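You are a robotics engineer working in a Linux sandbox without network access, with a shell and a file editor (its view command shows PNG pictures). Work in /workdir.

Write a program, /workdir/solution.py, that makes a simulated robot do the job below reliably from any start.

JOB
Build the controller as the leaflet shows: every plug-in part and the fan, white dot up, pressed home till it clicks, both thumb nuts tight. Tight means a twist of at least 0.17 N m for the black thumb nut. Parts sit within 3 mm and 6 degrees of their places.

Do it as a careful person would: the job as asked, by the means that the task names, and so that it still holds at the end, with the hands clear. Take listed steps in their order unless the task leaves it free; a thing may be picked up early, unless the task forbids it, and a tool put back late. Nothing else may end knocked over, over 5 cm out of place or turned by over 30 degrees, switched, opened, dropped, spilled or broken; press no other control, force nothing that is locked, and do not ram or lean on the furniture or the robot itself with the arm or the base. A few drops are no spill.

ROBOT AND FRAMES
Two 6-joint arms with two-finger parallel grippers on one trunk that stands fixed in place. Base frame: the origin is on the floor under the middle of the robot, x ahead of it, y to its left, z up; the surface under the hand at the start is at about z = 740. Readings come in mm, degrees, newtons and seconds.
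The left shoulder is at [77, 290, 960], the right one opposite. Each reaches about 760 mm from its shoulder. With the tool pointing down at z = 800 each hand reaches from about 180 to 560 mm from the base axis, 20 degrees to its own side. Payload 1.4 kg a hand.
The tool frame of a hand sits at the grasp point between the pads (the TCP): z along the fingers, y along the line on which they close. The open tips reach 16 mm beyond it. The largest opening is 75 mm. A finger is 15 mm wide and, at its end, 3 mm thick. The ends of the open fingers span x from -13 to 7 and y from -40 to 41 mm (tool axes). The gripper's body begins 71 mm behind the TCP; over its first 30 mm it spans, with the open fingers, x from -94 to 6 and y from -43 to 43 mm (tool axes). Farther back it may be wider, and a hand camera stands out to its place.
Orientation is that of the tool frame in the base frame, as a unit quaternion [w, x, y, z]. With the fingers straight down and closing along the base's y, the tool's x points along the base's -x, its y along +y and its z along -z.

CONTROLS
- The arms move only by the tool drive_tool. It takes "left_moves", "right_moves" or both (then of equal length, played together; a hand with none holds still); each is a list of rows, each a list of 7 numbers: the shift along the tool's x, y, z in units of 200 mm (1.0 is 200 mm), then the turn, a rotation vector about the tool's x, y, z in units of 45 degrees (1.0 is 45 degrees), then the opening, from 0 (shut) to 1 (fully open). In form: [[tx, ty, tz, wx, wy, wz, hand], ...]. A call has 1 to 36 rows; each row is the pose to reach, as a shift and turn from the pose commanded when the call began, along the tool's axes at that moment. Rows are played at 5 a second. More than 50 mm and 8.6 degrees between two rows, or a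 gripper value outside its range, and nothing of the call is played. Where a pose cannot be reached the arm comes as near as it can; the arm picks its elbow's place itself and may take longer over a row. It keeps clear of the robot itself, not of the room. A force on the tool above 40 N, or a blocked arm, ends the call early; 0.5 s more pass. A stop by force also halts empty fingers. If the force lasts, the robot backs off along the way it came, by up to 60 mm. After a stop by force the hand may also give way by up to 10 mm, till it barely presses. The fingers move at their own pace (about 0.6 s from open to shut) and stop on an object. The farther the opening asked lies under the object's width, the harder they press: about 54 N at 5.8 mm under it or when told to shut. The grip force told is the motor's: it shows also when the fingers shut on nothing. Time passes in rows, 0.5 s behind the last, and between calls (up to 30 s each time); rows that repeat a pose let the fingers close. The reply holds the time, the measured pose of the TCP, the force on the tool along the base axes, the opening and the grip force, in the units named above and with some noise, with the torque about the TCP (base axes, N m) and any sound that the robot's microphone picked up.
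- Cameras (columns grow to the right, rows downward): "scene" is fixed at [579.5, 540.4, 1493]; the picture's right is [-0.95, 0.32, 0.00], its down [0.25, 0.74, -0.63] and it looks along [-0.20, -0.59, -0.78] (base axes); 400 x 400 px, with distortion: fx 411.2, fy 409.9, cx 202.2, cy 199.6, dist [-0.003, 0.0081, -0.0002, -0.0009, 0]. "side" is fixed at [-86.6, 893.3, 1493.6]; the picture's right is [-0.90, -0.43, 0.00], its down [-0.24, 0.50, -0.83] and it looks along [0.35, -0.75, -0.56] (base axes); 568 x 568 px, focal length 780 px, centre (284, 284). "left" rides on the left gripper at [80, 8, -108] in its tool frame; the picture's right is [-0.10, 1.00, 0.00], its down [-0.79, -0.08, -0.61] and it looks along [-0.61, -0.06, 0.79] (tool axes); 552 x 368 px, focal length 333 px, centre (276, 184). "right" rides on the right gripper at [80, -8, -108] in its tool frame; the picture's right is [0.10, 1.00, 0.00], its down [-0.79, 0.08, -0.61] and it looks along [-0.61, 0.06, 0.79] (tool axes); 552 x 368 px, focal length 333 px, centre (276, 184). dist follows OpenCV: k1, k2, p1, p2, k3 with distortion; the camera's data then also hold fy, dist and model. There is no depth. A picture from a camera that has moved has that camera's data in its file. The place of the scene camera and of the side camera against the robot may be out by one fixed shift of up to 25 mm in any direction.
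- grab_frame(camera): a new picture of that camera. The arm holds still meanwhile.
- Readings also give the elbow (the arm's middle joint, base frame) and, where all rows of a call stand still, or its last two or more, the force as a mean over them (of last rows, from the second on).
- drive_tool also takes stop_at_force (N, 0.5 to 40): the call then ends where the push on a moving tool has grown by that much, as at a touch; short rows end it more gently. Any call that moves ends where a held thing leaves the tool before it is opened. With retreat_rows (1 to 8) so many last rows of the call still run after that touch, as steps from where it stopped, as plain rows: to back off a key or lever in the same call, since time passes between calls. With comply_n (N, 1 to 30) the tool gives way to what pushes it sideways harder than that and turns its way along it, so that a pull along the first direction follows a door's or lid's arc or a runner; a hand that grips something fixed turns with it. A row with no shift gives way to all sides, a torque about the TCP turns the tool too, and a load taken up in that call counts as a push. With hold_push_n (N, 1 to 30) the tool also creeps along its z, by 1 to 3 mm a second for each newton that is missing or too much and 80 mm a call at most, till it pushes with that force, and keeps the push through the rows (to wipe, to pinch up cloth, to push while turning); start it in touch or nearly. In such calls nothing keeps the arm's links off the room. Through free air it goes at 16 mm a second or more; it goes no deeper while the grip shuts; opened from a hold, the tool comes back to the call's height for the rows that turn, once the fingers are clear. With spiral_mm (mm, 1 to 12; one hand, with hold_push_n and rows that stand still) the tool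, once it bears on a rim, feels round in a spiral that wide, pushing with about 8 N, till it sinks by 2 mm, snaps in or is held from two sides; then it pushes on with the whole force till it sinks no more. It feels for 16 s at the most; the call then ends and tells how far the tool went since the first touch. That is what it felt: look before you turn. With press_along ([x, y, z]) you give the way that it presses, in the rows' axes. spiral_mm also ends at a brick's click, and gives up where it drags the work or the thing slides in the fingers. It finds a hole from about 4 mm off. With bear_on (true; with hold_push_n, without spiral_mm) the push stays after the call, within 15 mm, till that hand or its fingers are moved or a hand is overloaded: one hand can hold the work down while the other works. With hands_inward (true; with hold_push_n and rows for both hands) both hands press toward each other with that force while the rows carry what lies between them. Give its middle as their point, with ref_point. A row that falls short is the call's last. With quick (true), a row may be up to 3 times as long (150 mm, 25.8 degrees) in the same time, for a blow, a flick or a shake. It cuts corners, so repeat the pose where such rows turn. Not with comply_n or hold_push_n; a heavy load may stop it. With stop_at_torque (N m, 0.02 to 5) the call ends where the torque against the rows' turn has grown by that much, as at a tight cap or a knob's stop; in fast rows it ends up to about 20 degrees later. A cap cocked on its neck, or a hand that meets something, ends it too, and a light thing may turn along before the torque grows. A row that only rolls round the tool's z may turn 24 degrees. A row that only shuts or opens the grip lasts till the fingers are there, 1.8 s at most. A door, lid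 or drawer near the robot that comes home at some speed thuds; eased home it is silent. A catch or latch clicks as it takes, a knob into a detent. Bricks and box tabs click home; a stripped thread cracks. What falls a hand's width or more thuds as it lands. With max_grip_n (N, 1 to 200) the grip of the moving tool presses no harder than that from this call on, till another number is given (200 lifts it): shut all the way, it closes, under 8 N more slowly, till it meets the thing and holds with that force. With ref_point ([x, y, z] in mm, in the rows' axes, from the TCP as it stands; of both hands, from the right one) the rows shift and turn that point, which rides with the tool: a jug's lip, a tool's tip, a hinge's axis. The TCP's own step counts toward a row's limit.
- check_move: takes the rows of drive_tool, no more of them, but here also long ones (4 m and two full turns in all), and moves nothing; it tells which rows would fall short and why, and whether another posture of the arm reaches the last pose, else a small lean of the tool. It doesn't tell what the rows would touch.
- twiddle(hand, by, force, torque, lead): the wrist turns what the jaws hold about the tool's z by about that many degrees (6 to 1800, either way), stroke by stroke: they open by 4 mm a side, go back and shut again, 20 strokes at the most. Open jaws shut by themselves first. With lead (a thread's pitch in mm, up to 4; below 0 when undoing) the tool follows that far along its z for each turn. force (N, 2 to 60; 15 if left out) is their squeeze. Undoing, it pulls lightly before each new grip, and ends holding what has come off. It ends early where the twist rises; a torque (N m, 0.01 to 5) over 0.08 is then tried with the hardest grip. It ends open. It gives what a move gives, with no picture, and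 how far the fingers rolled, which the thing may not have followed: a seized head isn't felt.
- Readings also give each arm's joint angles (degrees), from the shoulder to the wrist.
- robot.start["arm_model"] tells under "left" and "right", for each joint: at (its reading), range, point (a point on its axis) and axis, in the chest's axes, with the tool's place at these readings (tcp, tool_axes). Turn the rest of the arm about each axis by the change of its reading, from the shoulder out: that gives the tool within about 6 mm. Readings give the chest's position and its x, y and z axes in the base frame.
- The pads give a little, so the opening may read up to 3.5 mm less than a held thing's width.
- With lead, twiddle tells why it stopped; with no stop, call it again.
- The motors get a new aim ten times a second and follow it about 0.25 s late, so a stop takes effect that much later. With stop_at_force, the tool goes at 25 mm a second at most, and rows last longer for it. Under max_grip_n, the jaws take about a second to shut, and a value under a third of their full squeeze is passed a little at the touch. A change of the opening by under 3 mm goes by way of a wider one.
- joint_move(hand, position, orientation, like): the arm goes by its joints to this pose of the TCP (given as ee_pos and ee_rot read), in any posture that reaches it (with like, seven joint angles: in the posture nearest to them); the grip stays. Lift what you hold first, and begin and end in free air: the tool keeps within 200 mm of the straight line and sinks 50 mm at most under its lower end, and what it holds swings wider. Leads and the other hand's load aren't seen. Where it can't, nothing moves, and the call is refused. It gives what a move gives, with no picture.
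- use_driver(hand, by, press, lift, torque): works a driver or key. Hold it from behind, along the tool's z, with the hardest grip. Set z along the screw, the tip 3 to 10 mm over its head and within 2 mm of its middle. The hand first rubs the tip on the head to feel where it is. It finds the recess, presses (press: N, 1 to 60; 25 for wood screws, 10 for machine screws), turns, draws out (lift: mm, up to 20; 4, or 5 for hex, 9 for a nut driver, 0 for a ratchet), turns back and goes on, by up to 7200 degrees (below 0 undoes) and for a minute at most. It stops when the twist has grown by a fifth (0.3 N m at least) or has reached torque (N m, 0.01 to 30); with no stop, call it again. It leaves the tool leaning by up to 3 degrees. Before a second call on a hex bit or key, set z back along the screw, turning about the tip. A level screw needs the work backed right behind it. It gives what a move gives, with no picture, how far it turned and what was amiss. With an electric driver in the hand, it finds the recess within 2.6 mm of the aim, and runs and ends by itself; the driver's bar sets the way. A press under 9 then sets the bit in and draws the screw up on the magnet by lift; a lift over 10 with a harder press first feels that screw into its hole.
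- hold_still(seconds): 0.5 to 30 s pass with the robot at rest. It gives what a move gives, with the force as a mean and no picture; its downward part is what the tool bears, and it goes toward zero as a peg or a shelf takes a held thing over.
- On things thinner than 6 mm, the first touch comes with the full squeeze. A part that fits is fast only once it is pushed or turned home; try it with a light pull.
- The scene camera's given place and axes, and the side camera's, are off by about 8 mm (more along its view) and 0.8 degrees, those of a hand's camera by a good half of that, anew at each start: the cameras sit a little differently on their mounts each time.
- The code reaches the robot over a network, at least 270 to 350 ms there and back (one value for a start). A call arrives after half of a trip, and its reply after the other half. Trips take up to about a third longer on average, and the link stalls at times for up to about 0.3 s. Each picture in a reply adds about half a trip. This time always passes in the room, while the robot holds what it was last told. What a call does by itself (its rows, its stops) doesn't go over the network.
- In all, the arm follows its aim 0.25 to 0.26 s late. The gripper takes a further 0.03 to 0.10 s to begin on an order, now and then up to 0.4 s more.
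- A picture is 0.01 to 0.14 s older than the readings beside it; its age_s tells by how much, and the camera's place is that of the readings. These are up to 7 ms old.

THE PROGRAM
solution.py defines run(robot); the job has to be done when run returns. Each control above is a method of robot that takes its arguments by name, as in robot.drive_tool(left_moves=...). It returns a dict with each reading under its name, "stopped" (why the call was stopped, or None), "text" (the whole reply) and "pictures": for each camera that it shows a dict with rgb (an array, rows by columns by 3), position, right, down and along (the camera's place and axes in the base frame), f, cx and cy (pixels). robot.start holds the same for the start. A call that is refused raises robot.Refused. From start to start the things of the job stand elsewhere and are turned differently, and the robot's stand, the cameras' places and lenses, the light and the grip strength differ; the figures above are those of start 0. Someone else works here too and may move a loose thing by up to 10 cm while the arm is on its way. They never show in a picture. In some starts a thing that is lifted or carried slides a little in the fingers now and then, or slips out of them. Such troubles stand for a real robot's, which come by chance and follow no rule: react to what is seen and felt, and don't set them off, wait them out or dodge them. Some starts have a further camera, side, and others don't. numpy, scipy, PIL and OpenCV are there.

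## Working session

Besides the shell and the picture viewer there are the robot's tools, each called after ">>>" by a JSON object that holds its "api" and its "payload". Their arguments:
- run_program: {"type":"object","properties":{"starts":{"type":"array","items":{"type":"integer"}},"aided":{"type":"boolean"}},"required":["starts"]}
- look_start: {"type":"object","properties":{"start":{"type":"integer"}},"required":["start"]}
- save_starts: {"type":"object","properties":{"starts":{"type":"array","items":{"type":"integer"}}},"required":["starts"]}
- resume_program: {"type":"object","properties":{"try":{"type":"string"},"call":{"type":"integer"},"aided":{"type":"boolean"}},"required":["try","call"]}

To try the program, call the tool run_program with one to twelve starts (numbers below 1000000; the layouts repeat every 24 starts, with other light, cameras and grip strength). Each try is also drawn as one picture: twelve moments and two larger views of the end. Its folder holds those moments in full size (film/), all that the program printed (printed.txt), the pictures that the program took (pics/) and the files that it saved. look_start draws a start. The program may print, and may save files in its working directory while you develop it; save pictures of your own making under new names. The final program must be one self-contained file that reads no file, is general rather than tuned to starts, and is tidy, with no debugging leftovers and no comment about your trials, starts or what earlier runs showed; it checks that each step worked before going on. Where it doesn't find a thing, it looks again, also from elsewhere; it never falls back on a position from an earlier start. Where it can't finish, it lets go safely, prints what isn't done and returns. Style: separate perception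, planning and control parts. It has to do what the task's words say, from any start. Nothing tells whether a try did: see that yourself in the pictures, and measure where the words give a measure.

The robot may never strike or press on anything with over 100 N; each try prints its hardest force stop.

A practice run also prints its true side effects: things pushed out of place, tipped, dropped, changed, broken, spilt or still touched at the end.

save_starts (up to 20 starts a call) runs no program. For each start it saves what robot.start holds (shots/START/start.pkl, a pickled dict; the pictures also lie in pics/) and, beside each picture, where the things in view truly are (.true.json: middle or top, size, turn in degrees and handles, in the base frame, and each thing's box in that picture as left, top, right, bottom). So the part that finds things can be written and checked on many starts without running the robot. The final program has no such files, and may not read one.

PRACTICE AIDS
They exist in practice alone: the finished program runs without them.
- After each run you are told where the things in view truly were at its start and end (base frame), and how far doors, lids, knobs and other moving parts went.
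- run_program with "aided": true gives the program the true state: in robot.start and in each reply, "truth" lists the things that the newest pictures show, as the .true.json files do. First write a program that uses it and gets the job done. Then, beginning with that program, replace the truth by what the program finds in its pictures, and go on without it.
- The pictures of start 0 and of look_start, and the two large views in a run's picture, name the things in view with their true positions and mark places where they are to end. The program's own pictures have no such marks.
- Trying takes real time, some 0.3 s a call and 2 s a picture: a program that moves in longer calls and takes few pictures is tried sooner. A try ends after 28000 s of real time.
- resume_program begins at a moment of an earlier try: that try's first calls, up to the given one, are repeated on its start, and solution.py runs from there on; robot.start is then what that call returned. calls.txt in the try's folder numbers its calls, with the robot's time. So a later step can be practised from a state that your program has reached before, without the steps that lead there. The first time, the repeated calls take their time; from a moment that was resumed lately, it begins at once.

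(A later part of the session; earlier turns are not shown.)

```bash
cd /workdir/dev; wc -l src/*.py; cat src/00_head.py src/10_geometry.py src/20_arm.py
```

```text
    12 src/00_head.py
   221 src/10_geometry.py
    99 src/20_arm.py
   128 src/30_shapes.py
   240 src/40_edges.py
   189 src/45_search.py
   200 src/50_world.py
   193 src/55_finder.py
   301 src/60_planning.py
   124 src/70_control.py
   361 src/75_arms.py
    88 src/80_job.py
  2156 total
"""Builds the sorter controller as its leaflet shows.

Layout of this file: geometry, the arms' kinematics, shapes of the things, perception, planning, control, the job.
Lengths are in mm and angles in degrees; a pose is a 4 x 4 matrix.
"""
import functools
import itertools
import re

import cv2
import numpy as np

# ======================================================================================================================
# Geometry
# ======================================================================================================================

RAD = np.pi / 180
UP = np.array([0.0, 0.0, 1.0])


def rot(vector):
    return cv2.Rodrigues(np.asarray(vector, float) * RAD)[0]


def rx(angle):
    return rot([angle, 0, 0])


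def ry(angle):
    return rot([0, angle, 0])


def rz(angle):
    return rot([0, 0, angle])


def rotvec(R):
    v = np.array([R[2, 1] - R[1, 2], R[0, 2] - R[2, 0], R[1, 0] - R[0, 1]]) / 2
    s, c = np.linalg.norm(v), (np.trace(R) - 1) / 2
    if s < 1e-4:
        return v / RAD if c > 0 else cv2.Rodrigues(np.ascontiguousarray(R))[0].ravel() / RAD
    return v * (np.arctan2(s, c) / s / RAD)


def pose(R=None, p=(0, 0, 0)):
    T = np.eye(4)
    T[:3, 3] = p
    if R is not None:
        T[:3, :3] = R
    return T


def shift(x=0.0, y=0.0, z=0.0):
    return pose(None, (x, y, z))


def about(R, point):
    """A rotation about a point."""
    return pose(R, point - R @ point)


def flat(x, y, z, yaw):
    return pose(rz(yaw), (x, y, z))


def inv(T):
    return pose(T[:3, :3].T, -T[:3, :3].T @ T[:3, 3])


def apply(T, points):
    return np.asarray(points, float) @ T[:3, :3].T + T[:3, 3]


def apply_each(poses, points):
    """The points as each of a stack of poses carries them."""
    return points @ poses[:, :3, :3].transpose(0, 2, 1) + poses[:, None, :3, 3]


def twist(T):
    """Shift and rotation vector of a pose, as six numbers."""
    return np.r_[T[:3, 3], rotvec(T[:3, :3])]


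def untwist(x):
    return pose(rot(x[3:]), x[:3])


def skew(v):
    return np.array([[0, -v[2], v[1]], [v[2], 0, -v[0]], [-v[1], v[0], 0]])


def adjoint(T):
    """Carries a small twist from the frame T into the frame in which T is given."""
    A = np.zeros((6, 6))
    A[:3, :3] = A[3:, 3:] = T[:3, :3]
    A[:3, 3:] = skew(T[:3, 3]) @ T[:3, :3] * RAD
    return A


def spread(*sigmas, frame=None):
    """The covariance of a twist with these standard deviations; `frame` is the rotation into the axes they refer to."""
    R = np.kron(np.eye(2), np.eye(3) if frame is None else frame[:3, :3])
    return R.T @ np.diag(np.square(sigmas, dtype=float)) @ R


def unit(v):
    v = np.asarray(v, float)
    return v / np.maximum(np.linalg.norm(v, axis=-1, keepdims=True), 1e-12)


def wrap(angle, period=360.0):
    return (angle + period / 2) % period - period / 2


def yaw_of(T):
    return np.arctan2(T[1, 0], T[0, 0]) / RAD


def angle_between(a, b):
    return np.arccos(np.clip(unit(a) @ unit(b), -1, 1)) / RAD


def turn_onto(a, b):
    """The shortest rotation that takes direction a to direction b."""
    axis = np.cross(a, b)
    if np.linalg.norm(axis) < 1e-9:
        axis = np.cross(a, [0.3, 0.5, 0.8])
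    return rot(unit(axis) * angle_between(a, b))


def blend(A, B, share):
    return pose(A[:3, :3] @ rot(share * rotvec(A[:3, :3].T @ B[:3, :3])), A[:3, 3] + share * (B[:3, 3] - A[:3, 3]))


def from_quaternion(q):
    w, x, y, z = unit(q)
    return np.eye(3) + 2 * w * skew([x, y, z]) + 2 * skew([x, y, z]) @ skew([x, y, z])


class Solid:
    """A convex solid spanned by two matching rings of corners."""

    def __init__(self, ring_a, ring_b, stuff):
        n = len(ring_a)
        self.stuff = stuff
        self.corners = np.array([*ring_a, *ring_b], float)
        faces = [list(range(n)), list(range(n, 2 * n))] + [[i, (i + 1) % n, n + (i + 1) % n, n + i] for i in range(n)]
        middle = self.corners.mean(0)
        self.planes = []
        for face in faces:
            ring = self.corners[face]
            normal = unit(np.cross(ring, np.roll(ring, -1, 0)).sum(0))
            normal *= np.sign(normal @ (ring.mean(0) - middle))
            self.planes.append([*normal, (ring @ normal).max()])
        self.edges = []
        for i in range(n):
            j = (i + 1) % n
            self.edges += [(i, j, 0, 2 + i), (n + i, n + j, 1, 2 + i), (j, n + j, 2 + i, 2 + j)]


def prism(outline, z0, z1, stuff):
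    return Solid([(x, y, z0) for x, y in outline], [(x, y, z1) for x, y in outline], stuff)


def box(x, y, length, width, z0, z1, stuff):
    return prism([(x + i * length / 2, y + j * width / 2) for i, j in ((1, 1), (-1, 1), (-1, -1), (1, -1))], z0, z1, stuff)


def rod(x, y, diameter, z0, z1, stuff, sides=16, turn=0.0):
    angles = np.arange(sides) * 2 * np.pi / sides + turn * RAD
    return prism(np.c_[x + diameter / 2 * np.cos(angles), y + diameter / 2 * np.sin(angles)], z0, z1, stuff)


def walls(x, y, length, width, thickness, z0, z1, stuff, funnel=0.0):
    """Four walls round an opening; their tops slope inward by the depth of the funnel."""
    section = ((0, z0), (thickness, z0), (thickness, z1 - funnel), (0, z1))
    solids = []
    for s in (1, -1):
        solids.append(Solid(*[[(x + e * length / 2, y + s * (width / 2 - d), z) for d, z in section] for e in (1, -1)], stuff))
        solids.append(Solid(*[[(x + s * (length / 2 - d), y + e * width / 2, z) for d, z in section] for e in (1, -1)], stuff))
    return solids


class Shape:
    """A rigid thing made of convex solids."""

    def __init__(self, solids):
        self.solids = solids
        self.stuff = np.array([s.stuff for s in solids] + [OTHER])
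        self.corners = np.vstack([s.corners for s in solids])
        self.planes = np.vstack([s.planes for s in solids])
        self.first_plane = np.cumsum([0] + [len(s.planes) for s in solids])[:-1]
        self.first_corner = np.cumsum([0] + [len(s.corners) for s in solids])[:-1]
        self.edges = np.vstack([np.array(s.edges) + [c, c, p, p] for s, c, p in zip(solids, self.first_corner, self.first_plane)])
        self.edge_owner = np.concatenate([np.full(len(s.edges), k) for k, s in enumerate(solids)])
        self.low, self.high = self.corners.min(0), self.corners.max(0)
        self.middle = (self.low + self.high) / 2
        self.radius = np.linalg.norm(self.high - self.middle)

    def points(self):
        """Points along all edges, a few millimetres apart."""
        a, b = self.corners[self.edges[:, 0]], self.corners[self.edges[:, 1]]
        step = np.clip(self.radius / 30, 2.5, 6)
        points = np.vstack([self.corners] + [np.linspace(p, q, int(np.linalg.norm(q - p) / step) + 2) for p, q in zip(a, b)])
        return points[np.unique(np.round(points / step), axis=0, return_index=True)[1]]

    def cast(self, origin, rays):
        """For each ray from the origin: the solid that it hits first (-1 for none), and at which multiple of the ray."""
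        slope = (self.planes[:, :3] @ rays.T).astype(np.float32)
        slope[np.abs(slope) < 1e-9] = 1e-9
        t = (self.planes[:, 3] - self.planes[:, :3] @ origin).astype(np.float32)[:, None] / slope
        enter = np.maximum.reduceat(np.where(slope < 0, t, -np.inf), self.first_plane)
        leave = np.minimum.reduceat(np.where(slope > 0, t, np.inf), self.first_plane)
        enter[(enter > leave) | (enter < 0)] = np.inf
        depth = enter.min(0)
        return np.where(np.isfinite(depth), enter.argmin(0), -1), depth

    def distance(self, points):
        """A lower bound of each point's distance from the shape; below zero inside."""
        planes, listed = self.planes.astype(np.float32), points.reshape(-1, 3).astype(np.float32)
        least = np.full(len(listed), np.inf, np.float32)
        for some in np.split(planes, self.first_plane[1:]):
            np.minimum(least, (some[:, :3] @ listed.T - some[:, 3:]).max(0), out=least)
        return least.reshape(points.shape[:-1])


def resting(shape, R, x, y, ground):
    """The pose of a shape that is turned by R, with its middle over (x, y) and its lowest corner on the ground."""
    middle = R @ shape.middle
    return pose(R, (x - middle[0], y - middle[1], ground - (shape.corners @ R[2]).min()))


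# ======================================================================================================================
# The arms' kinematics
# ======================================================================================================================

HANDS = ('left', 'right')
SIDE = {'left': 1, 'right': -1}
DOWN = np.diag([-1.0, 1.0, -1.0])
SHOULDER = {hand: np.array([60, 300 * SIDE[hand], 960.0]) for hand in HANDS}
SQUARE_POSTURE = np.array([0, 0, 90, 90, 90, 0.0])
JOINT_LOW = np.array([-100, -70, 27, -84, 12, -113.0])
JOINT_HIGH = np.array([110, 110, 160, 84, 168, 113.0])
WRIST_IN_TOOL = np.array([-44.0, 0.0, -166.3])
UPPER_ARM, FOREARM, WRIST_LINK = 264.0, np.array([245.0, 0.0, 60.0]), 74.0
FULL_OPENING = 75.0


def joint_axes(hand):
    s = SIDE[hand]
    return np.array([[0, 0, -s], [0, 1, 0], [0, 1, 0], [0, 1, 0], [s, 0, 0], [0, 0, s]], float)


def link_frames(hand, joints):
    """The frames behind the six joints, and last the tool's."""
    offsets = (SHOULDER[hand], [20, 0, 0], [0, 0, UPPER_ARM], FOREARM, [0, 0, -WRIST_LINK], [0, 0, 0])
    T, frames = np.eye(4), []
    for axis, offset, angle in zip(joint_axes(hand), offsets, joints - SQUARE_POSTURE):
        T = T @ pose(rot(axis * angle), offset)
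        frames.append(T)
    return frames + [T @ pose(DOWN, -DOWN @ WRIST_IN_TOOL)]


def tool_pose(hand, joints):
    return link_frames(hand, joints)[-1]


def joints_for(hand, T):
    """The joint angles (elbow up) that put the tool at a pose, or at each of a stack; the arm is straight if it is too far."""
    s, M = SIDE[hand], T[..., :3, :3] @ DOWN
    wrist = T[..., :3, 3] + T[..., :3, :3] @ WRIST_IN_TOOL - SHOULDER[hand]
    heading = np.arctan2(wrist[..., 1], wrist[..., 0])
    cos, sin = np.cos(heading)[..., None], np.sin(heading)[..., None]
    ahead, across = cos * M[..., 0, :] + sin * M[..., 1, :], cos * M[..., 1, :] - sin * M[..., 0, :]
    pitch = np.arctan2(ahead[..., 2], M[..., 2, 2])
    swing, roll = np.arcsin(np.clip(-across[..., 2], -1, 1)), np.arctan2(across[..., 0], across[..., 1])
    out = np.hypot(wrist[..., 0], wrist[..., 1]) - 20 + WRIST_LINK * np.sin(pitch)
    rise = wrist[..., 2] + WRIST_LINK * np.cos(pitch)
    span, forearm = np.hypot(out, rise), np.linalg.norm(FOREARM)
    shoulder = np.arctan2(out, rise) - np.arccos(np.clip((UPPER_ARM ** 2 + span ** 2 - forearm ** 2) / (2 * UPPER_ARM * span), -1, 1))
    elbow = np.arccos(np.clip((span ** 2 - UPPER_ARM ** 2 - forearm ** 2) / (2 * UPPER_ARM * forearm), -1, 1))
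    elbow = elbow - np.arctan2(FOREARM[0], FOREARM[2])
    return SQUARE_POSTURE + np.stack([-s * heading, shoulder, elbow, pitch - shoulder - elbow, s * swing, s * roll], -1) / RAD


def strain(joints):
    """Near 0 for an easy posture, about 1 at a joint's limit, infinite beyond it."""
    room = np.minimum(joints - JOINT_LOW, JOINT_HIGH - joints)
    return np.where(room.min(-1) >= 0, np.exp(-np.maximum(room, 0) / [10, 10, 14, 7, 10, 8]).sum(-1), np.inf)


def camera_mount(hand):
    """The hand camera's nominal pose in the tool frame."""
    along = unit([-0.6095, -0.0595 * SIDE[hand], 0.7905])
    right = unit([-along[1] / along[0], 1, 0])
    return pose(np.array([right, np.cross(along, right), along]).T, [79.7, 7.8 * SIDE[hand], -107.8])


class ArmModel:
    """Tells where a hand truly is at given joint readings.

    Its errors: six lasting joint offsets, six that pass with the posture, a twist of the shoulder and one of the hand."""

    SIGMAS = np.array([2.0] * 6 + [0.2] * 6 + [2, 2, 2, 0.4, 0.4, 0.4] + [1.2, 1.2, 1.2, 0.3, 0.3, 0.3])
    PASSING = slice(6, 12)

    def __init__(self, hand):
        self.hand = hand
        self.errors = np.zeros(len(self.SIGMAS))
        self.eye = camera_mount(hand)

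    def terms(self):
        lasting, passing, shoulder, wrist = self.errors.reshape(4, 6)
        return shift(*SHOULDER[self.hand]) @ untwist(shoulder) @ shift(*-SHOULDER[self.hand]), lasting + passing, untwist(wrist)

    def true_pose(self, joints):
        stand, offsets, wrist = self.terms()
        return stand @ tool_pose(self.hand, joints + offsets) @ wrist

    def joints_for(self, T):
        stand, offsets, wrist = self.terms()
        joints = joints_for(self.hand, inv(stand) @ T @ inv(wrist))
        return np.where(joints[..., 2:3] > 14, joints - offsets, 0.0)

    def jacobian(self, joints):
        """The tool's twist, in its own frame, for a change of each error."""
        *frames, tool = link_frames(self.hand, joints + self.terms()[1])
        turns = np.array([adjoint(inv(tool) @ frame)[:, 3:] @ axis for frame, axis in zip(frames, joint_axes(self.hand))]).T
        return np.hstack([turns, turns, adjoint(inv(tool) @ shift(*SHOULDER[self.hand])), np.eye(6)])
```

```bash
cd /workdir/dev; cat src/60_planning.py
```

```text
# ======================================================================================================================
# Planning
# ======================================================================================================================

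HOVER = 40.0
FINGER_PLAY = 4.0
# Hands on their way keep above this, for things that may have been put down unseen.
LOW_AIR = Shape([box(500, 0, 700, 1200, TABLE_TOP, TABLE_TOP + 30, OTHER)])


class Step:
    """A thing is to sit at `seat` in its parent's frame. It meets the posts or its socket when it is `rim` above that."""

    def __init__(self, name, parent, seat):
        self.kind, self.parent, self.seat = KINDS[name], parent, shift(*seat)
        self.on_posts, self.screwed = parent == 'base', name == 'nut'
        self.rim = POST_TOP - seat[2] - self.kind.shape.low[2] if self.on_posts else SOCKET_HEIGHT - seat[2]

    def goal(self, world):
        return world.one(self.parent).pose @ self.seat

    def is_met(self, world, thing):
        off = inv(self.goal(world)) @ thing.pose
        return np.linalg.norm(off[:3, 3]) < 2.8 and angle_between(off[:3, 2], UP) < 5


BOARD_LEVEL = STANDOFF + BOARD_THICKNESS
BRIDGE_LEVEL = BOARD_LEVEL + SPACER_LENGTH + BRIDGE_THICKNESS
LEAFLET = [Step('board', 'base', (0, 0, BOARD_LEVEL)),
           *[Step(name, 'board', (x, y, 1)) for name, x, y in SOCKETS],
           *[Step('spacer', 'base', (x, y, BOARD_LEVEL)) for x, y in POSTS],
           Step('bridge', 'base', (0, POSTS[0][1], BRIDGE_LEVEL)),
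           *[Step('nut', 'base', (x, y, BRIDGE_LEVEL)) for x, y in POSTS],
           Step('fan', 'bridge', (0, 0, 1))]


def clearance(shape, poses, obstacles, enough=15.0):
    """How far a shape at each of the poses stays from the table and the obstacles, as far as that is under `enough`."""
    corners, backward = apply_each(poses, shape.corners), np.linalg.inv(poses)
    least = np.minimum(corners[..., 2].min(1) - TABLE_TOP, enough)
    for other, T in obstacles:
        near = shape.distance(apply_each(backward, apply(T, [other.middle])))[:, 0] < other.radius + enough
        near &= least > -5
        if near.any():
            points = apply(T, other.points)
            least[near] = np.minimum(least[near], other.distance(apply(inv(T), corners[near])).min(1))
            for solid, own in zip(shape.solids, np.split(corners[near], shape.first_corner[1:], 1)):
                inside = ((points > own.min((0, 1)) - enough) & (points < own.max((0, 1)) + enough)).all(1)
                if inside.any():
                    planes = (np.array(solid.planes) * [1, 1, 1, -1] @ backward[near]).astype(np.float32)
                    gaps = planes[..., :3] @ points[inside].T.astype(np.float32) + planes[..., 3:]
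                    least[near] = np.minimum(least[near], gaps.max(1).min(1))
    return least


def raised(tools, height):
    """Tool poses drawn back upward, in the plane of the fingers."""
    closing = tools[..., :3, 1]
    above = tools.copy()
    above[..., :3, 3] += unit(UP - closing * closing[..., 2:]) * height
    return above


class Grasps:
    """The ways to pinch a kind of thing: the tool's `poses` in the thing's frame, the `widths`, and how poor each is.

    Grasps with the same rotation form a group, for which its leader stands in rough reckonings."""

    def __init__(self, kind):
        found = []
        for axes, x, y, length, width, bottom, top in kind.holds:
            middle, size = np.array([x, y, (bottom + top) / 2]), np.array([length, width, top - bottom])
            for axis, sign in itertools.product(axes, (1, -1) if len(kind.symmetries) == 1 else (1,)):
                found += [(T, width, flaw + 0.7 * (axis == kind.weak_axis))
                          for T, width, flaw in self.round_block(kind.shape, middle, size, sign * np.eye(3)['xy'.index(axis)])]
        self.poses, self.widths, self.flaws = (np.array(column) for column in zip(*sorted(found, key=lambda grasp: grasp[2])))
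        rotations = np.round(self.poses[:, :3, :3].reshape(-1, 9) * 100).astype(int)
        _, self.leaders, self.groups = np.unique(rotations, axis=0, return_index=True, return_inverse=True)

    @staticmethod
    def round_block(shape, middle, size, closing):
        width, face_size = abs(closing @ size), size * (1 - np.abs(closing))
        cells = (np.arange(24) + 0.5) / 24 - 0.5
        face = middle + np.array([[u, u, v] for u in cells for v in cells]) * face_size
        cell_area = face_size[:2].sum() * face_size[2] / len(face)
        poses, flaws = [], []
        for pitch in range(-180, 180, 5):
            R = np.array([np.cross(closing, -UP), closing, -UP]).T @ ry(pitch)
            x, _, z = (face @ R).T
            for depth, aside in itertools.product((4.5, 7, 10, 14), (0, -3, 3)):
                behind = z.min() + depth - z
                across = x - x[behind > 0].mean() - aside
                padded = (behind > 1) & (across < 5.5) & (across > -3.5 - 0.85 * behind)
                if padded.sum() * cell_area > 7:
                    poses.append(pose(R, R @ [x[behind > 0].mean() + aside, middle @ closing, z.min() + depth - 16]))
                    lever = np.linalg.norm((face[padded].mean(0) - middle)[:2])
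                    flaws.append(3 / np.sqrt(padded.sum() * cell_area / 4) + 0.015 * lever ** 2 + 0.01 * aside ** 2)
        poses, fingers = np.array(poses), hand_shape(width + 0.6)
        free = np.minimum(fingers.distance(apply_each(np.linalg.inv(poses), shape.points)).min(1),
                          shape.distance(apply_each(poses, fingers.corners)).min(1)) > 0.2
        return [(T, width, flaw) for T, flaw, ok in zip(poses, flaws, free) if ok]


grasps_of = functools.lru_cache(None)(Grasps)


@functools.lru_cache(64)
def above_ground(kind, up):
    """Which grasps, under each symmetry, come from above when `up` (in the thing's frame) points upward."""
    grasps, up = grasps_of(kind), np.array(up)
    ups = np.einsum('j,sgjk->sgk', up, (kind.symmetries[:, None] @ grasps.poses)[..., :3, :])
    lowest = (ups[..., :3] @ hand_shape(16).corners.T).min(-1) + ups[..., 3] - (kind.shape.corners @ up).min()
    return (ups[..., 2] < -0.4) & (np.abs(ups[..., 1]) < 0.75), lowest > 0.5


class Stop:
    """A pose at which a thing is taken up or set down, with the cost of doing so by each hand with each grasp.

    The costs are rough until it is checked."""

    def __init__(self, world, thing, T, rise=HOVER):
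        self.world, self.thing, self.pose, self.rise, self.checked = world, thing, T, rise, False
        self.grasps = grasps_of(thing.kind)
        self.usable, clear = above_ground(thing.kind, tuple(T[2, :3].round(3)))
        rough = self.posture_costs(self.tools(self.grasps.leaders))[..., self.grasps.groups.ravel()]
        self.costs = np.where(self.usable & clear, rough, np.inf)

    def tools(self, which=slice(None)):
        return (self.pose @ self.thing.kind.symmetries)[:, None] @ self.grasps.poses[which]

    def posture_costs(self, tools):
        strains = [np.maximum(strain(arm.joints_for(tools)), strain(arm.joints_for(raised(tools, self.rise)))) for arm in self.world.arms.values()]
        return (1.5 * np.array(strains) + 2 * (1 + tools[..., 2, 2])).astype(np.float32)

    def check(self):
        """Reckons each grasp, with the cost of coming close to the things around, and of being like one that has failed."""
        tools, obstacles = self.tools(), self.world.obstacles([self.thing])
        self.costs[:], self.checked = np.inf, True
        self.costs[:, self.usable] = self.posture_costs(tools[self.usable])
        for width in np.unique(self.grasps.widths):
            which = np.isfinite(self.costs).any(0) & (self.grasps.widths == width)
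            if which.any():
                room = clearance(hand_shape(width, FINGER_PLAY), tools[which], obstacles, 8)
                self.costs[:, which] += np.where(room > -2.5, 3 * np.exp(-room / 1.5), np.inf)
        for hand, tool in self.thing.failures:
            alike = (tools[..., :3, :3] * tool[:3, :3]).sum((-1, -2)) > 1 + 2 * np.cos(20 * RAD)
            self.costs[HANDS.index(hand)] += 1.5 * (alike & (np.linalg.norm(tools[..., :3, 3] - tool[:3, 3], axis=-1) < 30))
        return self

    def best(self):
        return self.costs.min(1)

    def turn(self, k, grasp):
        """The thing's own symmetry under which this hand has this grasp best."""
        return self.thing.kind.symmetries[self.costs[k, :, grasp].argmin()]


class Transfer:
    """One carry: the hand takes the thing at thing.pose @ take @ grasp and brings it to target @ leave @ grasp."""

    def __init__(self, start, end, k, grasp, final):
        self.thing, self.hand, self.final, self.target = start.thing, HANDS[k], final, end.pose
        self.grasp, self.width = start.grasps.poses[grasp], start.grasps.widths[grasp]
        self.take, self.leave = start.turn(k, grasp), end.turn(k, grasp)


class Planner:
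    REGRASP_COST = 3.0

    def __init__(self, world):
        self.world = world

    def transfer(self, thing, step):
        """The first carry on the cheapest way to the step's goal, which may lead over free spots; None if there is no way."""
        start, end = Stop(self.world, thing, thing.pose).check(), Stop(self.world, thing, step.goal(self.world), step.rim + 18).check()
        grasps, flaws = start.grasps, start.grasps.flaws.astype(np.float32)
        taking, finishing = start.best() + flaws, end.best() + flaws
        if step.screwed:
            upright = (grasps.poses[:, 2, 2] < -0.999) & (np.linalg.norm(grasps.poses[:, :2, 3], axis=1) < 1)
            roll = np.isfinite(end.costs).mean(1)
            finishing += np.where(upright & (roll > 0.25), 8 * (0.63 - roll), np.inf)
        stops = self.way_stations(thing) if np.isfinite(taking.min()) and (taking + finishing).min() > self.REGRASP_COST + 2.5 else []
        costs = np.array([stop.best() for stop in stops], np.float32).reshape((-1,) + taking.shape)
        while True:
            onward, rests = [finishing], []
            for _ in range(3 if stops else 0):
                rests.append((costs + (flaws + onward[-1])).min((1, 2)) + self.REGRASP_COST)
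                onward.append((costs + rests[-1][:, None, None]).min(0))
            totals = [(taking + cost).min() for cost in onward]
            if not np.isfinite(min(totals)):
                return None
            way, here = [], taking
            for level in range(int(np.argmin(totals)), -1, -1):
                k, grasp = np.unravel_index((here + onward[level]).argmin(), here.shape)
                index = (costs[:, k, grasp] + rests[level - 1]).argmin() if level else None
                way.append((index, k, grasp))
                here = costs[index] + flaws if level else None
            unchecked = {index for index, _, _ in way[:-1] if not stops[index].checked}
            if not unchecked:
                index, k, grasp = way[0]
                return Transfer(start, end if index is None else stops[index], k, grasp, index is None)
            for index in unchecked:
                costs[index] = stops[index].check().best()

    def way_stations(self, thing):
        """Ways to set a thing down for a new grip: upright, and also on its side unless it is upright already."""
        kind = thing.kind
        turns = [rz(yaw) for yaw in np.arange(0, 360 / len(kind.symmetries), 30)]
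        if thing.pose[2, 2] < 0.7:
            sides = [rx(90)] if len(kind.symmetries) > 2 else [rx(90), rx(-90) if len(kind.symmetries) == 1 else ry(90)]
            turns += [rz(yaw) @ side for side in sides for yaw in range(0, 360, 45)]
        return [Stop(self.world, thing, resting(thing.shape, R, *spot)) for spot in self.free_spots(thing) for R in turns]

    def free_spots(self, thing, count=8):
        """Spots (x, y, ground) in easy reach, some way apart, with room around them."""
        world, radius = self.world, thing.shape.radius
        grid = np.array(list(itertools.product(range(300, 570, 10), range(-400, 401, 10))))
        spots = np.c_[grid, world.ground(grid)]
        room = np.where(np.abs(world.inside_mat(spots)) > 0.8 * radius + 4, radius + 40, 0)
        for shape, T in world.obstacles([thing]) + world.rests:
            for solid in shape.solids:
                corners = apply(T, solid.corners)
                if corners[:, 2].max() > TABLE_TOP + MAT_THICKNESS + 2:
                    outline = cv2.convexHull(corners[:, :2].astype(np.float32))
                    room = np.minimum(room, [-cv2.pointPolygonTest(outline, spot, True) for spot in grid.tolist()])
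        far = np.sort([np.linalg.norm(grid - SHOULDER[hand][:2], axis=1) for hand in HANDS], 0)
        merit = np.where(room > radius + 8, room - 0.06 * np.maximum(far[1] - 480, 0) - 0.2 * np.maximum(far[0] - 450, 0), -np.inf)
        chosen = []
        while len(chosen) < count and np.isfinite(merit.max()):
            chosen.append(spots[merit.argmax()])
            merit[np.linalg.norm(spots - chosen[-1], axis=1) < 80] = -np.inf
        return chosen

    def viewpoint(self, target, distance, earlier, prefer):
        """A hand and tool pose that show the target above the fingertips, from another side than the `earlier` cameras."""
        world, choices = self.world, []
        obstacles = world.obstacles()
        turns = np.array([pose(rz(yaw) @ rx(roll) @ ry(pitch) @ DOWN)
                          for yaw in range(-180, 180, 20) for pitch in range(-50, 31, 10) for roll in (-20, 0, 20)])
        for hand in HANDS:
            arm = world.arms[hand]
            ray = arm.eye[:3, :3] @ unit([0, -0.27, 1])
            tools = turns.copy()
            tools[:, :3, 3] = target - turns[:, :3, :3] @ (arm.eye[:3, 3] + distance * ray)
            sight = turns[:, :3, :3] @ ray
            cost = strain(arm.joints_for(tools)) + ((np.arccos(-sight[:, 2]) / RAD - 28) / 22) ** 2 + 0.5 * (hand != prefer)
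            for camera in earlier:
                cost += 2 * np.exp(-(np.arccos(np.clip(sight @ unit(target - camera[:3, 3]), -1, 1)) / RAD / 28) ** 2)
            some = [k for k in np.argsort(cost)[:40] if np.isfinite(cost[k])]
            if some:
                room = clearance(hand_shape(FULL_OPENING / 2, FULL_OPENING / 4), tools[some], obstacles + [(LOW_AIR, np.eye(4))], 25)
                line = target - sight[some, None] * np.arange(20, distance, 4)[:, None]
                hidden = np.min([np.full(len(some), 9.0)] + [shape.distance(apply(inv(T), line)).min(1) for shape, T in obstacles], 0) < 5
                choices += [(cost[k] + 1.5 * h + 3 * (r < 24), hand, tools[k]) for k, r, h in zip(some, room, hidden) if r > 12]
        return min(choices, key=lambda choice: choice[0])[1:] if choices else (None, None)

    def suits(self, hand, thing, T, width):
        """Whether the hand can bring the thing to T as it holds it now."""
        tools = (T @ inv(thing.grip))[None]
        room = clearance(hand_shape(round(width), FINGER_PLAY), tools, self.world.obstacles(), 8)
        return room[0] > -3.5 and np.isfinite(strain(self.world.arms[hand].joints_for(tools))[0])

    def roll_range(self, hand, thing, T):
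        """The widest span of turns about its axis through which the hand can take the thing at T: (lowest, highest)."""
        yaws = np.arange(-360, 360, 5.0)
        tools = np.array([T @ pose(rz(yaw)) @ inv(thing.grip) for yaw in yaws])
        usable = np.isfinite(strain(self.world.arms[hand].joints_for(tools)))
        usable &= clearance(hand_shape(25, FINGER_PLAY), tools, self.world.fixtures, 20) > 15
        spans = [span for span in np.split(np.arange(len(yaws)), np.flatnonzero(np.diff(usable)) + 1) if usable[span[0]]]
        span = max(spans, key=len, default=[0])
        return yaws[span[0]] + 5, yaws[span[-1]] - 5

    def route(self, hand, start, end, opening):
        """Postures from start to end, close enough together for the robot, that arch over whatever is in the way."""
        arm, load, obstacles = self.world.arms[hand], self.world.load_of(hand), self.world.obstacles() + [(LOW_AIR, np.eye(4))]
        best = None
        for lean, fold in ((0, 0), (4, 0), (8, 0), (13, 0), (19, 4), (26, 10), (34, 20)):
            def posture(share):
                joints = start + share * (end - start)
                arch = np.sin(np.pi * share) ** 0.6 if 0 < share < 1 else 0.0
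                joints = joints + arch * np.array([0, -lean, fold, lean - fold, 0, 0])
                return np.clip(joints, np.minimum(JOINT_LOW, np.minimum(start, end)), np.maximum(JOINT_HIGH, np.maximum(start, end)))
            fine = np.array([posture(share) for share in np.linspace(0, 1, 61)])
            tools = np.array([arm.true_pose(joints) for joints in fine])
            room = clearance(hand_shape(round(opening), 3), tools, obstacles, 25)
            if load:
                room = np.minimum(room, clearance(load.shape, tools @ load.grip, obstacles, 25))
            from_start, to_end = (np.linalg.norm(tools[:, :3, 3] - tools[k, :3, 3], axis=1) for k in (0, -1))
            wanted = np.minimum(22, np.minimum(room[0] - 2 + 0.2 * from_start, room[-1] - 2 + 0.2 * to_end))
            lack = (wanted - room).max()
            if best is None or lack < best[0]:
                best = lack, fine, tools
            if lack <= 0:
                break
        _, fine, tools = best
        steps = [twist(inv(a) @ b) for a, b in zip(tools, tools[1:])]
        progress = np.cumsum([0] + [max(np.linalg.norm(s[:3]) / 38, np.linalg.norm(s[3:]) / 7.5, 1e-6) for s in steps])
        marks = np.linspace(0, progress[-1], int(progress[-1]) + 2)[1:]
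        return np.array([np.interp(marks, progress, column) for column in fine.T]).T
```

```bash
cd /workdir/dev; cat src/70_control.py; cat src/80_job.py
```

```text
# ======================================================================================================================
# Control
# ======================================================================================================================

class Mishap(Exception):
    """Something went wrong that a new attempt may mend."""


class Defeat(Exception):
    """The job cannot go on."""


class Link:
    """Passes calls to the robot, keeps its latest readings and counts the clicks that it has heard."""

    def __init__(self, robot):
        self.robot, self.reply, self.clicks = robot, robot.start, 0

    def call(self, name, **arguments):
        try:
            self.reply = getattr(self.robot, name)(**arguments)
        except self.robot.Refused as refusal:
            raise Mishap(f'the robot refused a call: {refusal}') from refusal
        self.clicks += bool(re.search(r'heard:.*(snap|click)', self.reply['text']))
        return self.reply


class Hand:
    """Moves one hand to true poses, by way of its arm's model. `aim` is the pose that the robot was last told."""

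    def __init__(self, link, world, name):
        self.link, self.world, self.name, self.arm = link, world, name, world.arms[name]
        self.opening, self.aim = FULL_OPENING, self.reading
        self.reported_mount = camera_mount(name)

    @property
    def reading(self):
        return pose(from_quaternion(self.link.reply[self.name + '_ee_rot']), self.link.reply[self.name + '_ee_pos'])

    @property
    def joints(self):
        return joints_for(self.name, self.reading)

    @property
    def pose(self):
        return self.arm.true_pose(self.joints)

    @property
    def width(self):
        return float(self.link.reply[self.name + '_grip_width'])

    @property
    def torque(self):
        """How hard the load resists being turned clockwise, as seen from above."""
        return float(self.link.reply[self.name + '_ft_torque'][2])

    def reading_at(self, T):
        """What the robot reads when the tool is truly at T."""
        joints = self.arm.joints_for(T)
        return tool_pose(self.name, joints) if joints.any() else self.reading @ inv(self.pose) @ T

    def play(self, aims, **options):
        """Drives through poses as the robot reads them; True if nothing stopped it."""
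        for first in range(0, len(aims), 36):
            some, backward = aims[first:first + 36], inv(self.aim)
            rows = [[*(twist(backward @ T) / ([200] * 3 + [45] * 3)).tolist(), self.opening / FULL_OPENING] for T in some]
            reply = self.link.call('drive_tool', **{self.name + '_moves': rows}, **options)
            on_track = not reply['stopped'] and 'hold_push_n' not in options and 'out of reach' not in reply['text']
            self.aim = some[-1] if on_track else self.reading
            if self.world.load_of(self.name) and self.opening == 0 and self.width < 1.5:
                raise Mishap('a thing has slipped out of the fingers')
            if reply['stopped']:
                return False
        return True

    def set_opening(self, opening, **options):
        self.opening = float(np.clip(opening, 0, FULL_OPENING))
        self.play([self.aim], **options)

    def line(self, T, step=25.0, start=None, **options):
        """Moves straight to T. Given the `start` that it was last sent to, it keeps the present trim of its aim."""
        trim = np.eye(4) if start is None else inv(self.reading_at(start)) @ self.aim
        start = self.arm.true_pose(joints_for(self.name, self.aim)) if start is None else start
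        way = twist(inv(start) @ T)
        count = int(max(np.linalg.norm(way[:3]) / step, np.linalg.norm(way[3:]) / 6)) + 1
        return self.play([self.reading_at(blend(start, T, k / count)) @ trim for k in range(1, count + 1)], **options)

    def miss(self, T):
        """How far the tool is from T, in mm; a degree counts as 1.5 mm."""
        return np.linalg.norm(twist(inv(self.pose) @ T) * [1, 1, 1, 1.5, 1.5, 1.5])

    def settle(self, T, tolerance=0.8):
        """Trims the aim till the soft arm has truly come to T."""
        for _ in range(2):
            if not tolerance < self.miss(T) < 12 or not self.play([self.aim @ untwist(0.55 * twist(inv(self.reading) @ self.reading_at(T)))]):
                break
        return self.miss(T)

    def follow(self, postures):
        return self.play([tool_pose(self.name, joints) for joints in postures])

    def relax(self):
        """In free air, a reading far from the aim means that the robot has been told another pose than was thought."""
        lag = twist(inv(self.aim) @ self.reading)
        if np.linalg.norm(lag[:3]) > 4 or np.linalg.norm(lag[3:]) > 1:
            self.aim = self.reading

    def picture(self, data=None):
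        picture = Picture(data or self.link.robot.grab_frame(camera=self.name)['pictures'][self.name])
        picture.hand, picture.opening = self.name, self.width
        picture.joints = joints_for(self.name, picture.camera @ inv(self.reported_mount))
        return picture

    def push(self, force, moves=(np.eye(4),) * 5, **options):
        """Creeps downward till the tool pushes with that force, while it makes small moves (given in the room's frame)."""
        here = self.pose
        backward = inv(self.reading_at(here))
        along = unit((backward @ self.reading_at(shift(z=-5) @ here))[:3, 3])
        aims = [self.aim @ backward @ self.reading_at(move @ here) for move in moves]
        if self.play(aims, hold_push_n=force, press_along=along.tolist(), **options) and 'spiral_mm' not in options:
            self.aim = aims[-1] @ shift(*along * ((inv(aims[-1]) @ self.reading)[:3, 3] @ along + 2))
        return self.link.reply




# ======================================================================================================================
# The job
# ======================================================================================================================

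class Job:
    ATTEMPTS = 12

    def __init__(self, robot):
        self.arms = Arms(robot)
        self.world, self.scout, self.fitter = self.arms.world, Scout(self.arms), Fitter(self.arms)
        self.open_steps = list(LEAFLET)

    def prepare(self):
        for hand in self.arms.hands.values():
            self.arms.calibrate(hand)
        self.scout.survey()

    def build(self):
        while self.open_steps:
            self.install(self.open_steps[0])
            self.open_steps.pop(0)

    def install(self, step):
        trouble = 'it did not come to sit in its place'
        for _ in range(self.ATTEMPTS):
            try:
                if self.attempt(step):
                    return
            except Mishap as mishap:
                trouble = str(mishap)
                print(f'Trying again: {trouble}.')
                self.recover()
        raise Defeat(trouble)

    def attempt(self, step):
        """Carries a thing one stage toward its place; True once it is seen or felt to sit there."""
        world, thing = self.world, self.scout.fetch(step.kind)
        transfer = self.arms.planner.transfer(thing, step)
        if transfer is None:
            thing.failures.append((HANDS[0], np.eye(4)))
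            raise Mishap(f'there is no way to take the {step.kind.name}')
        self.fitter.pick(transfer)
        if not transfer.final:
            self.fitter.set_down(transfer.target @ transfer.leave)
            return False
        turn = self.fitter.mount(step, transfer.leave)
        if step.on_posts and not step.screwed:
            if not thing.confirmed:
                self.scout.confirm(thing, 230)
            if thing.misses > 1 or not step.is_met(world, thing):
                return False
        world.build_in(thing, world.one(step.parent), step.seat @ turn)
        return True

    def recover(self):
        """Empties the hands, and finds what has been dropped or shifted."""
        for _ in range(3):
            try:
                lost = self.fitter.recover()
                if lost:
                    self.scout.search(lost)
                if all(thing.misses for thing in self.world.assembly()):
                    self.scout.update(self.world.assembly()[-1])
                return
            except Mishap as mishap:
                print(f'While making good: {mishap}.')
        raise Defeat('the hands could not be freed')

    def wind_up(self):
        """Leaves both hands empty and clear of the work."""
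        for action in (self.fitter.put_down_here, *[functools.partial(self.arms.park, hand) for hand in self.arms.hands.values()]):
            try:
                action()
            except Mishap as mishap:
                print(f'While clearing the hands: {mishap}.')


def run(robot):
    job = Job(robot)
    try:
        job.prepare()
        job.build()
    except (Defeat, Mishap) as reason:
        print(f'Stopped, because {reason}.')
    job.wind_up()
    print('Not done: ' + ', '.join(step.kind.name for step in job.open_steps) if job.open_steps else 'The controller is built.')
```

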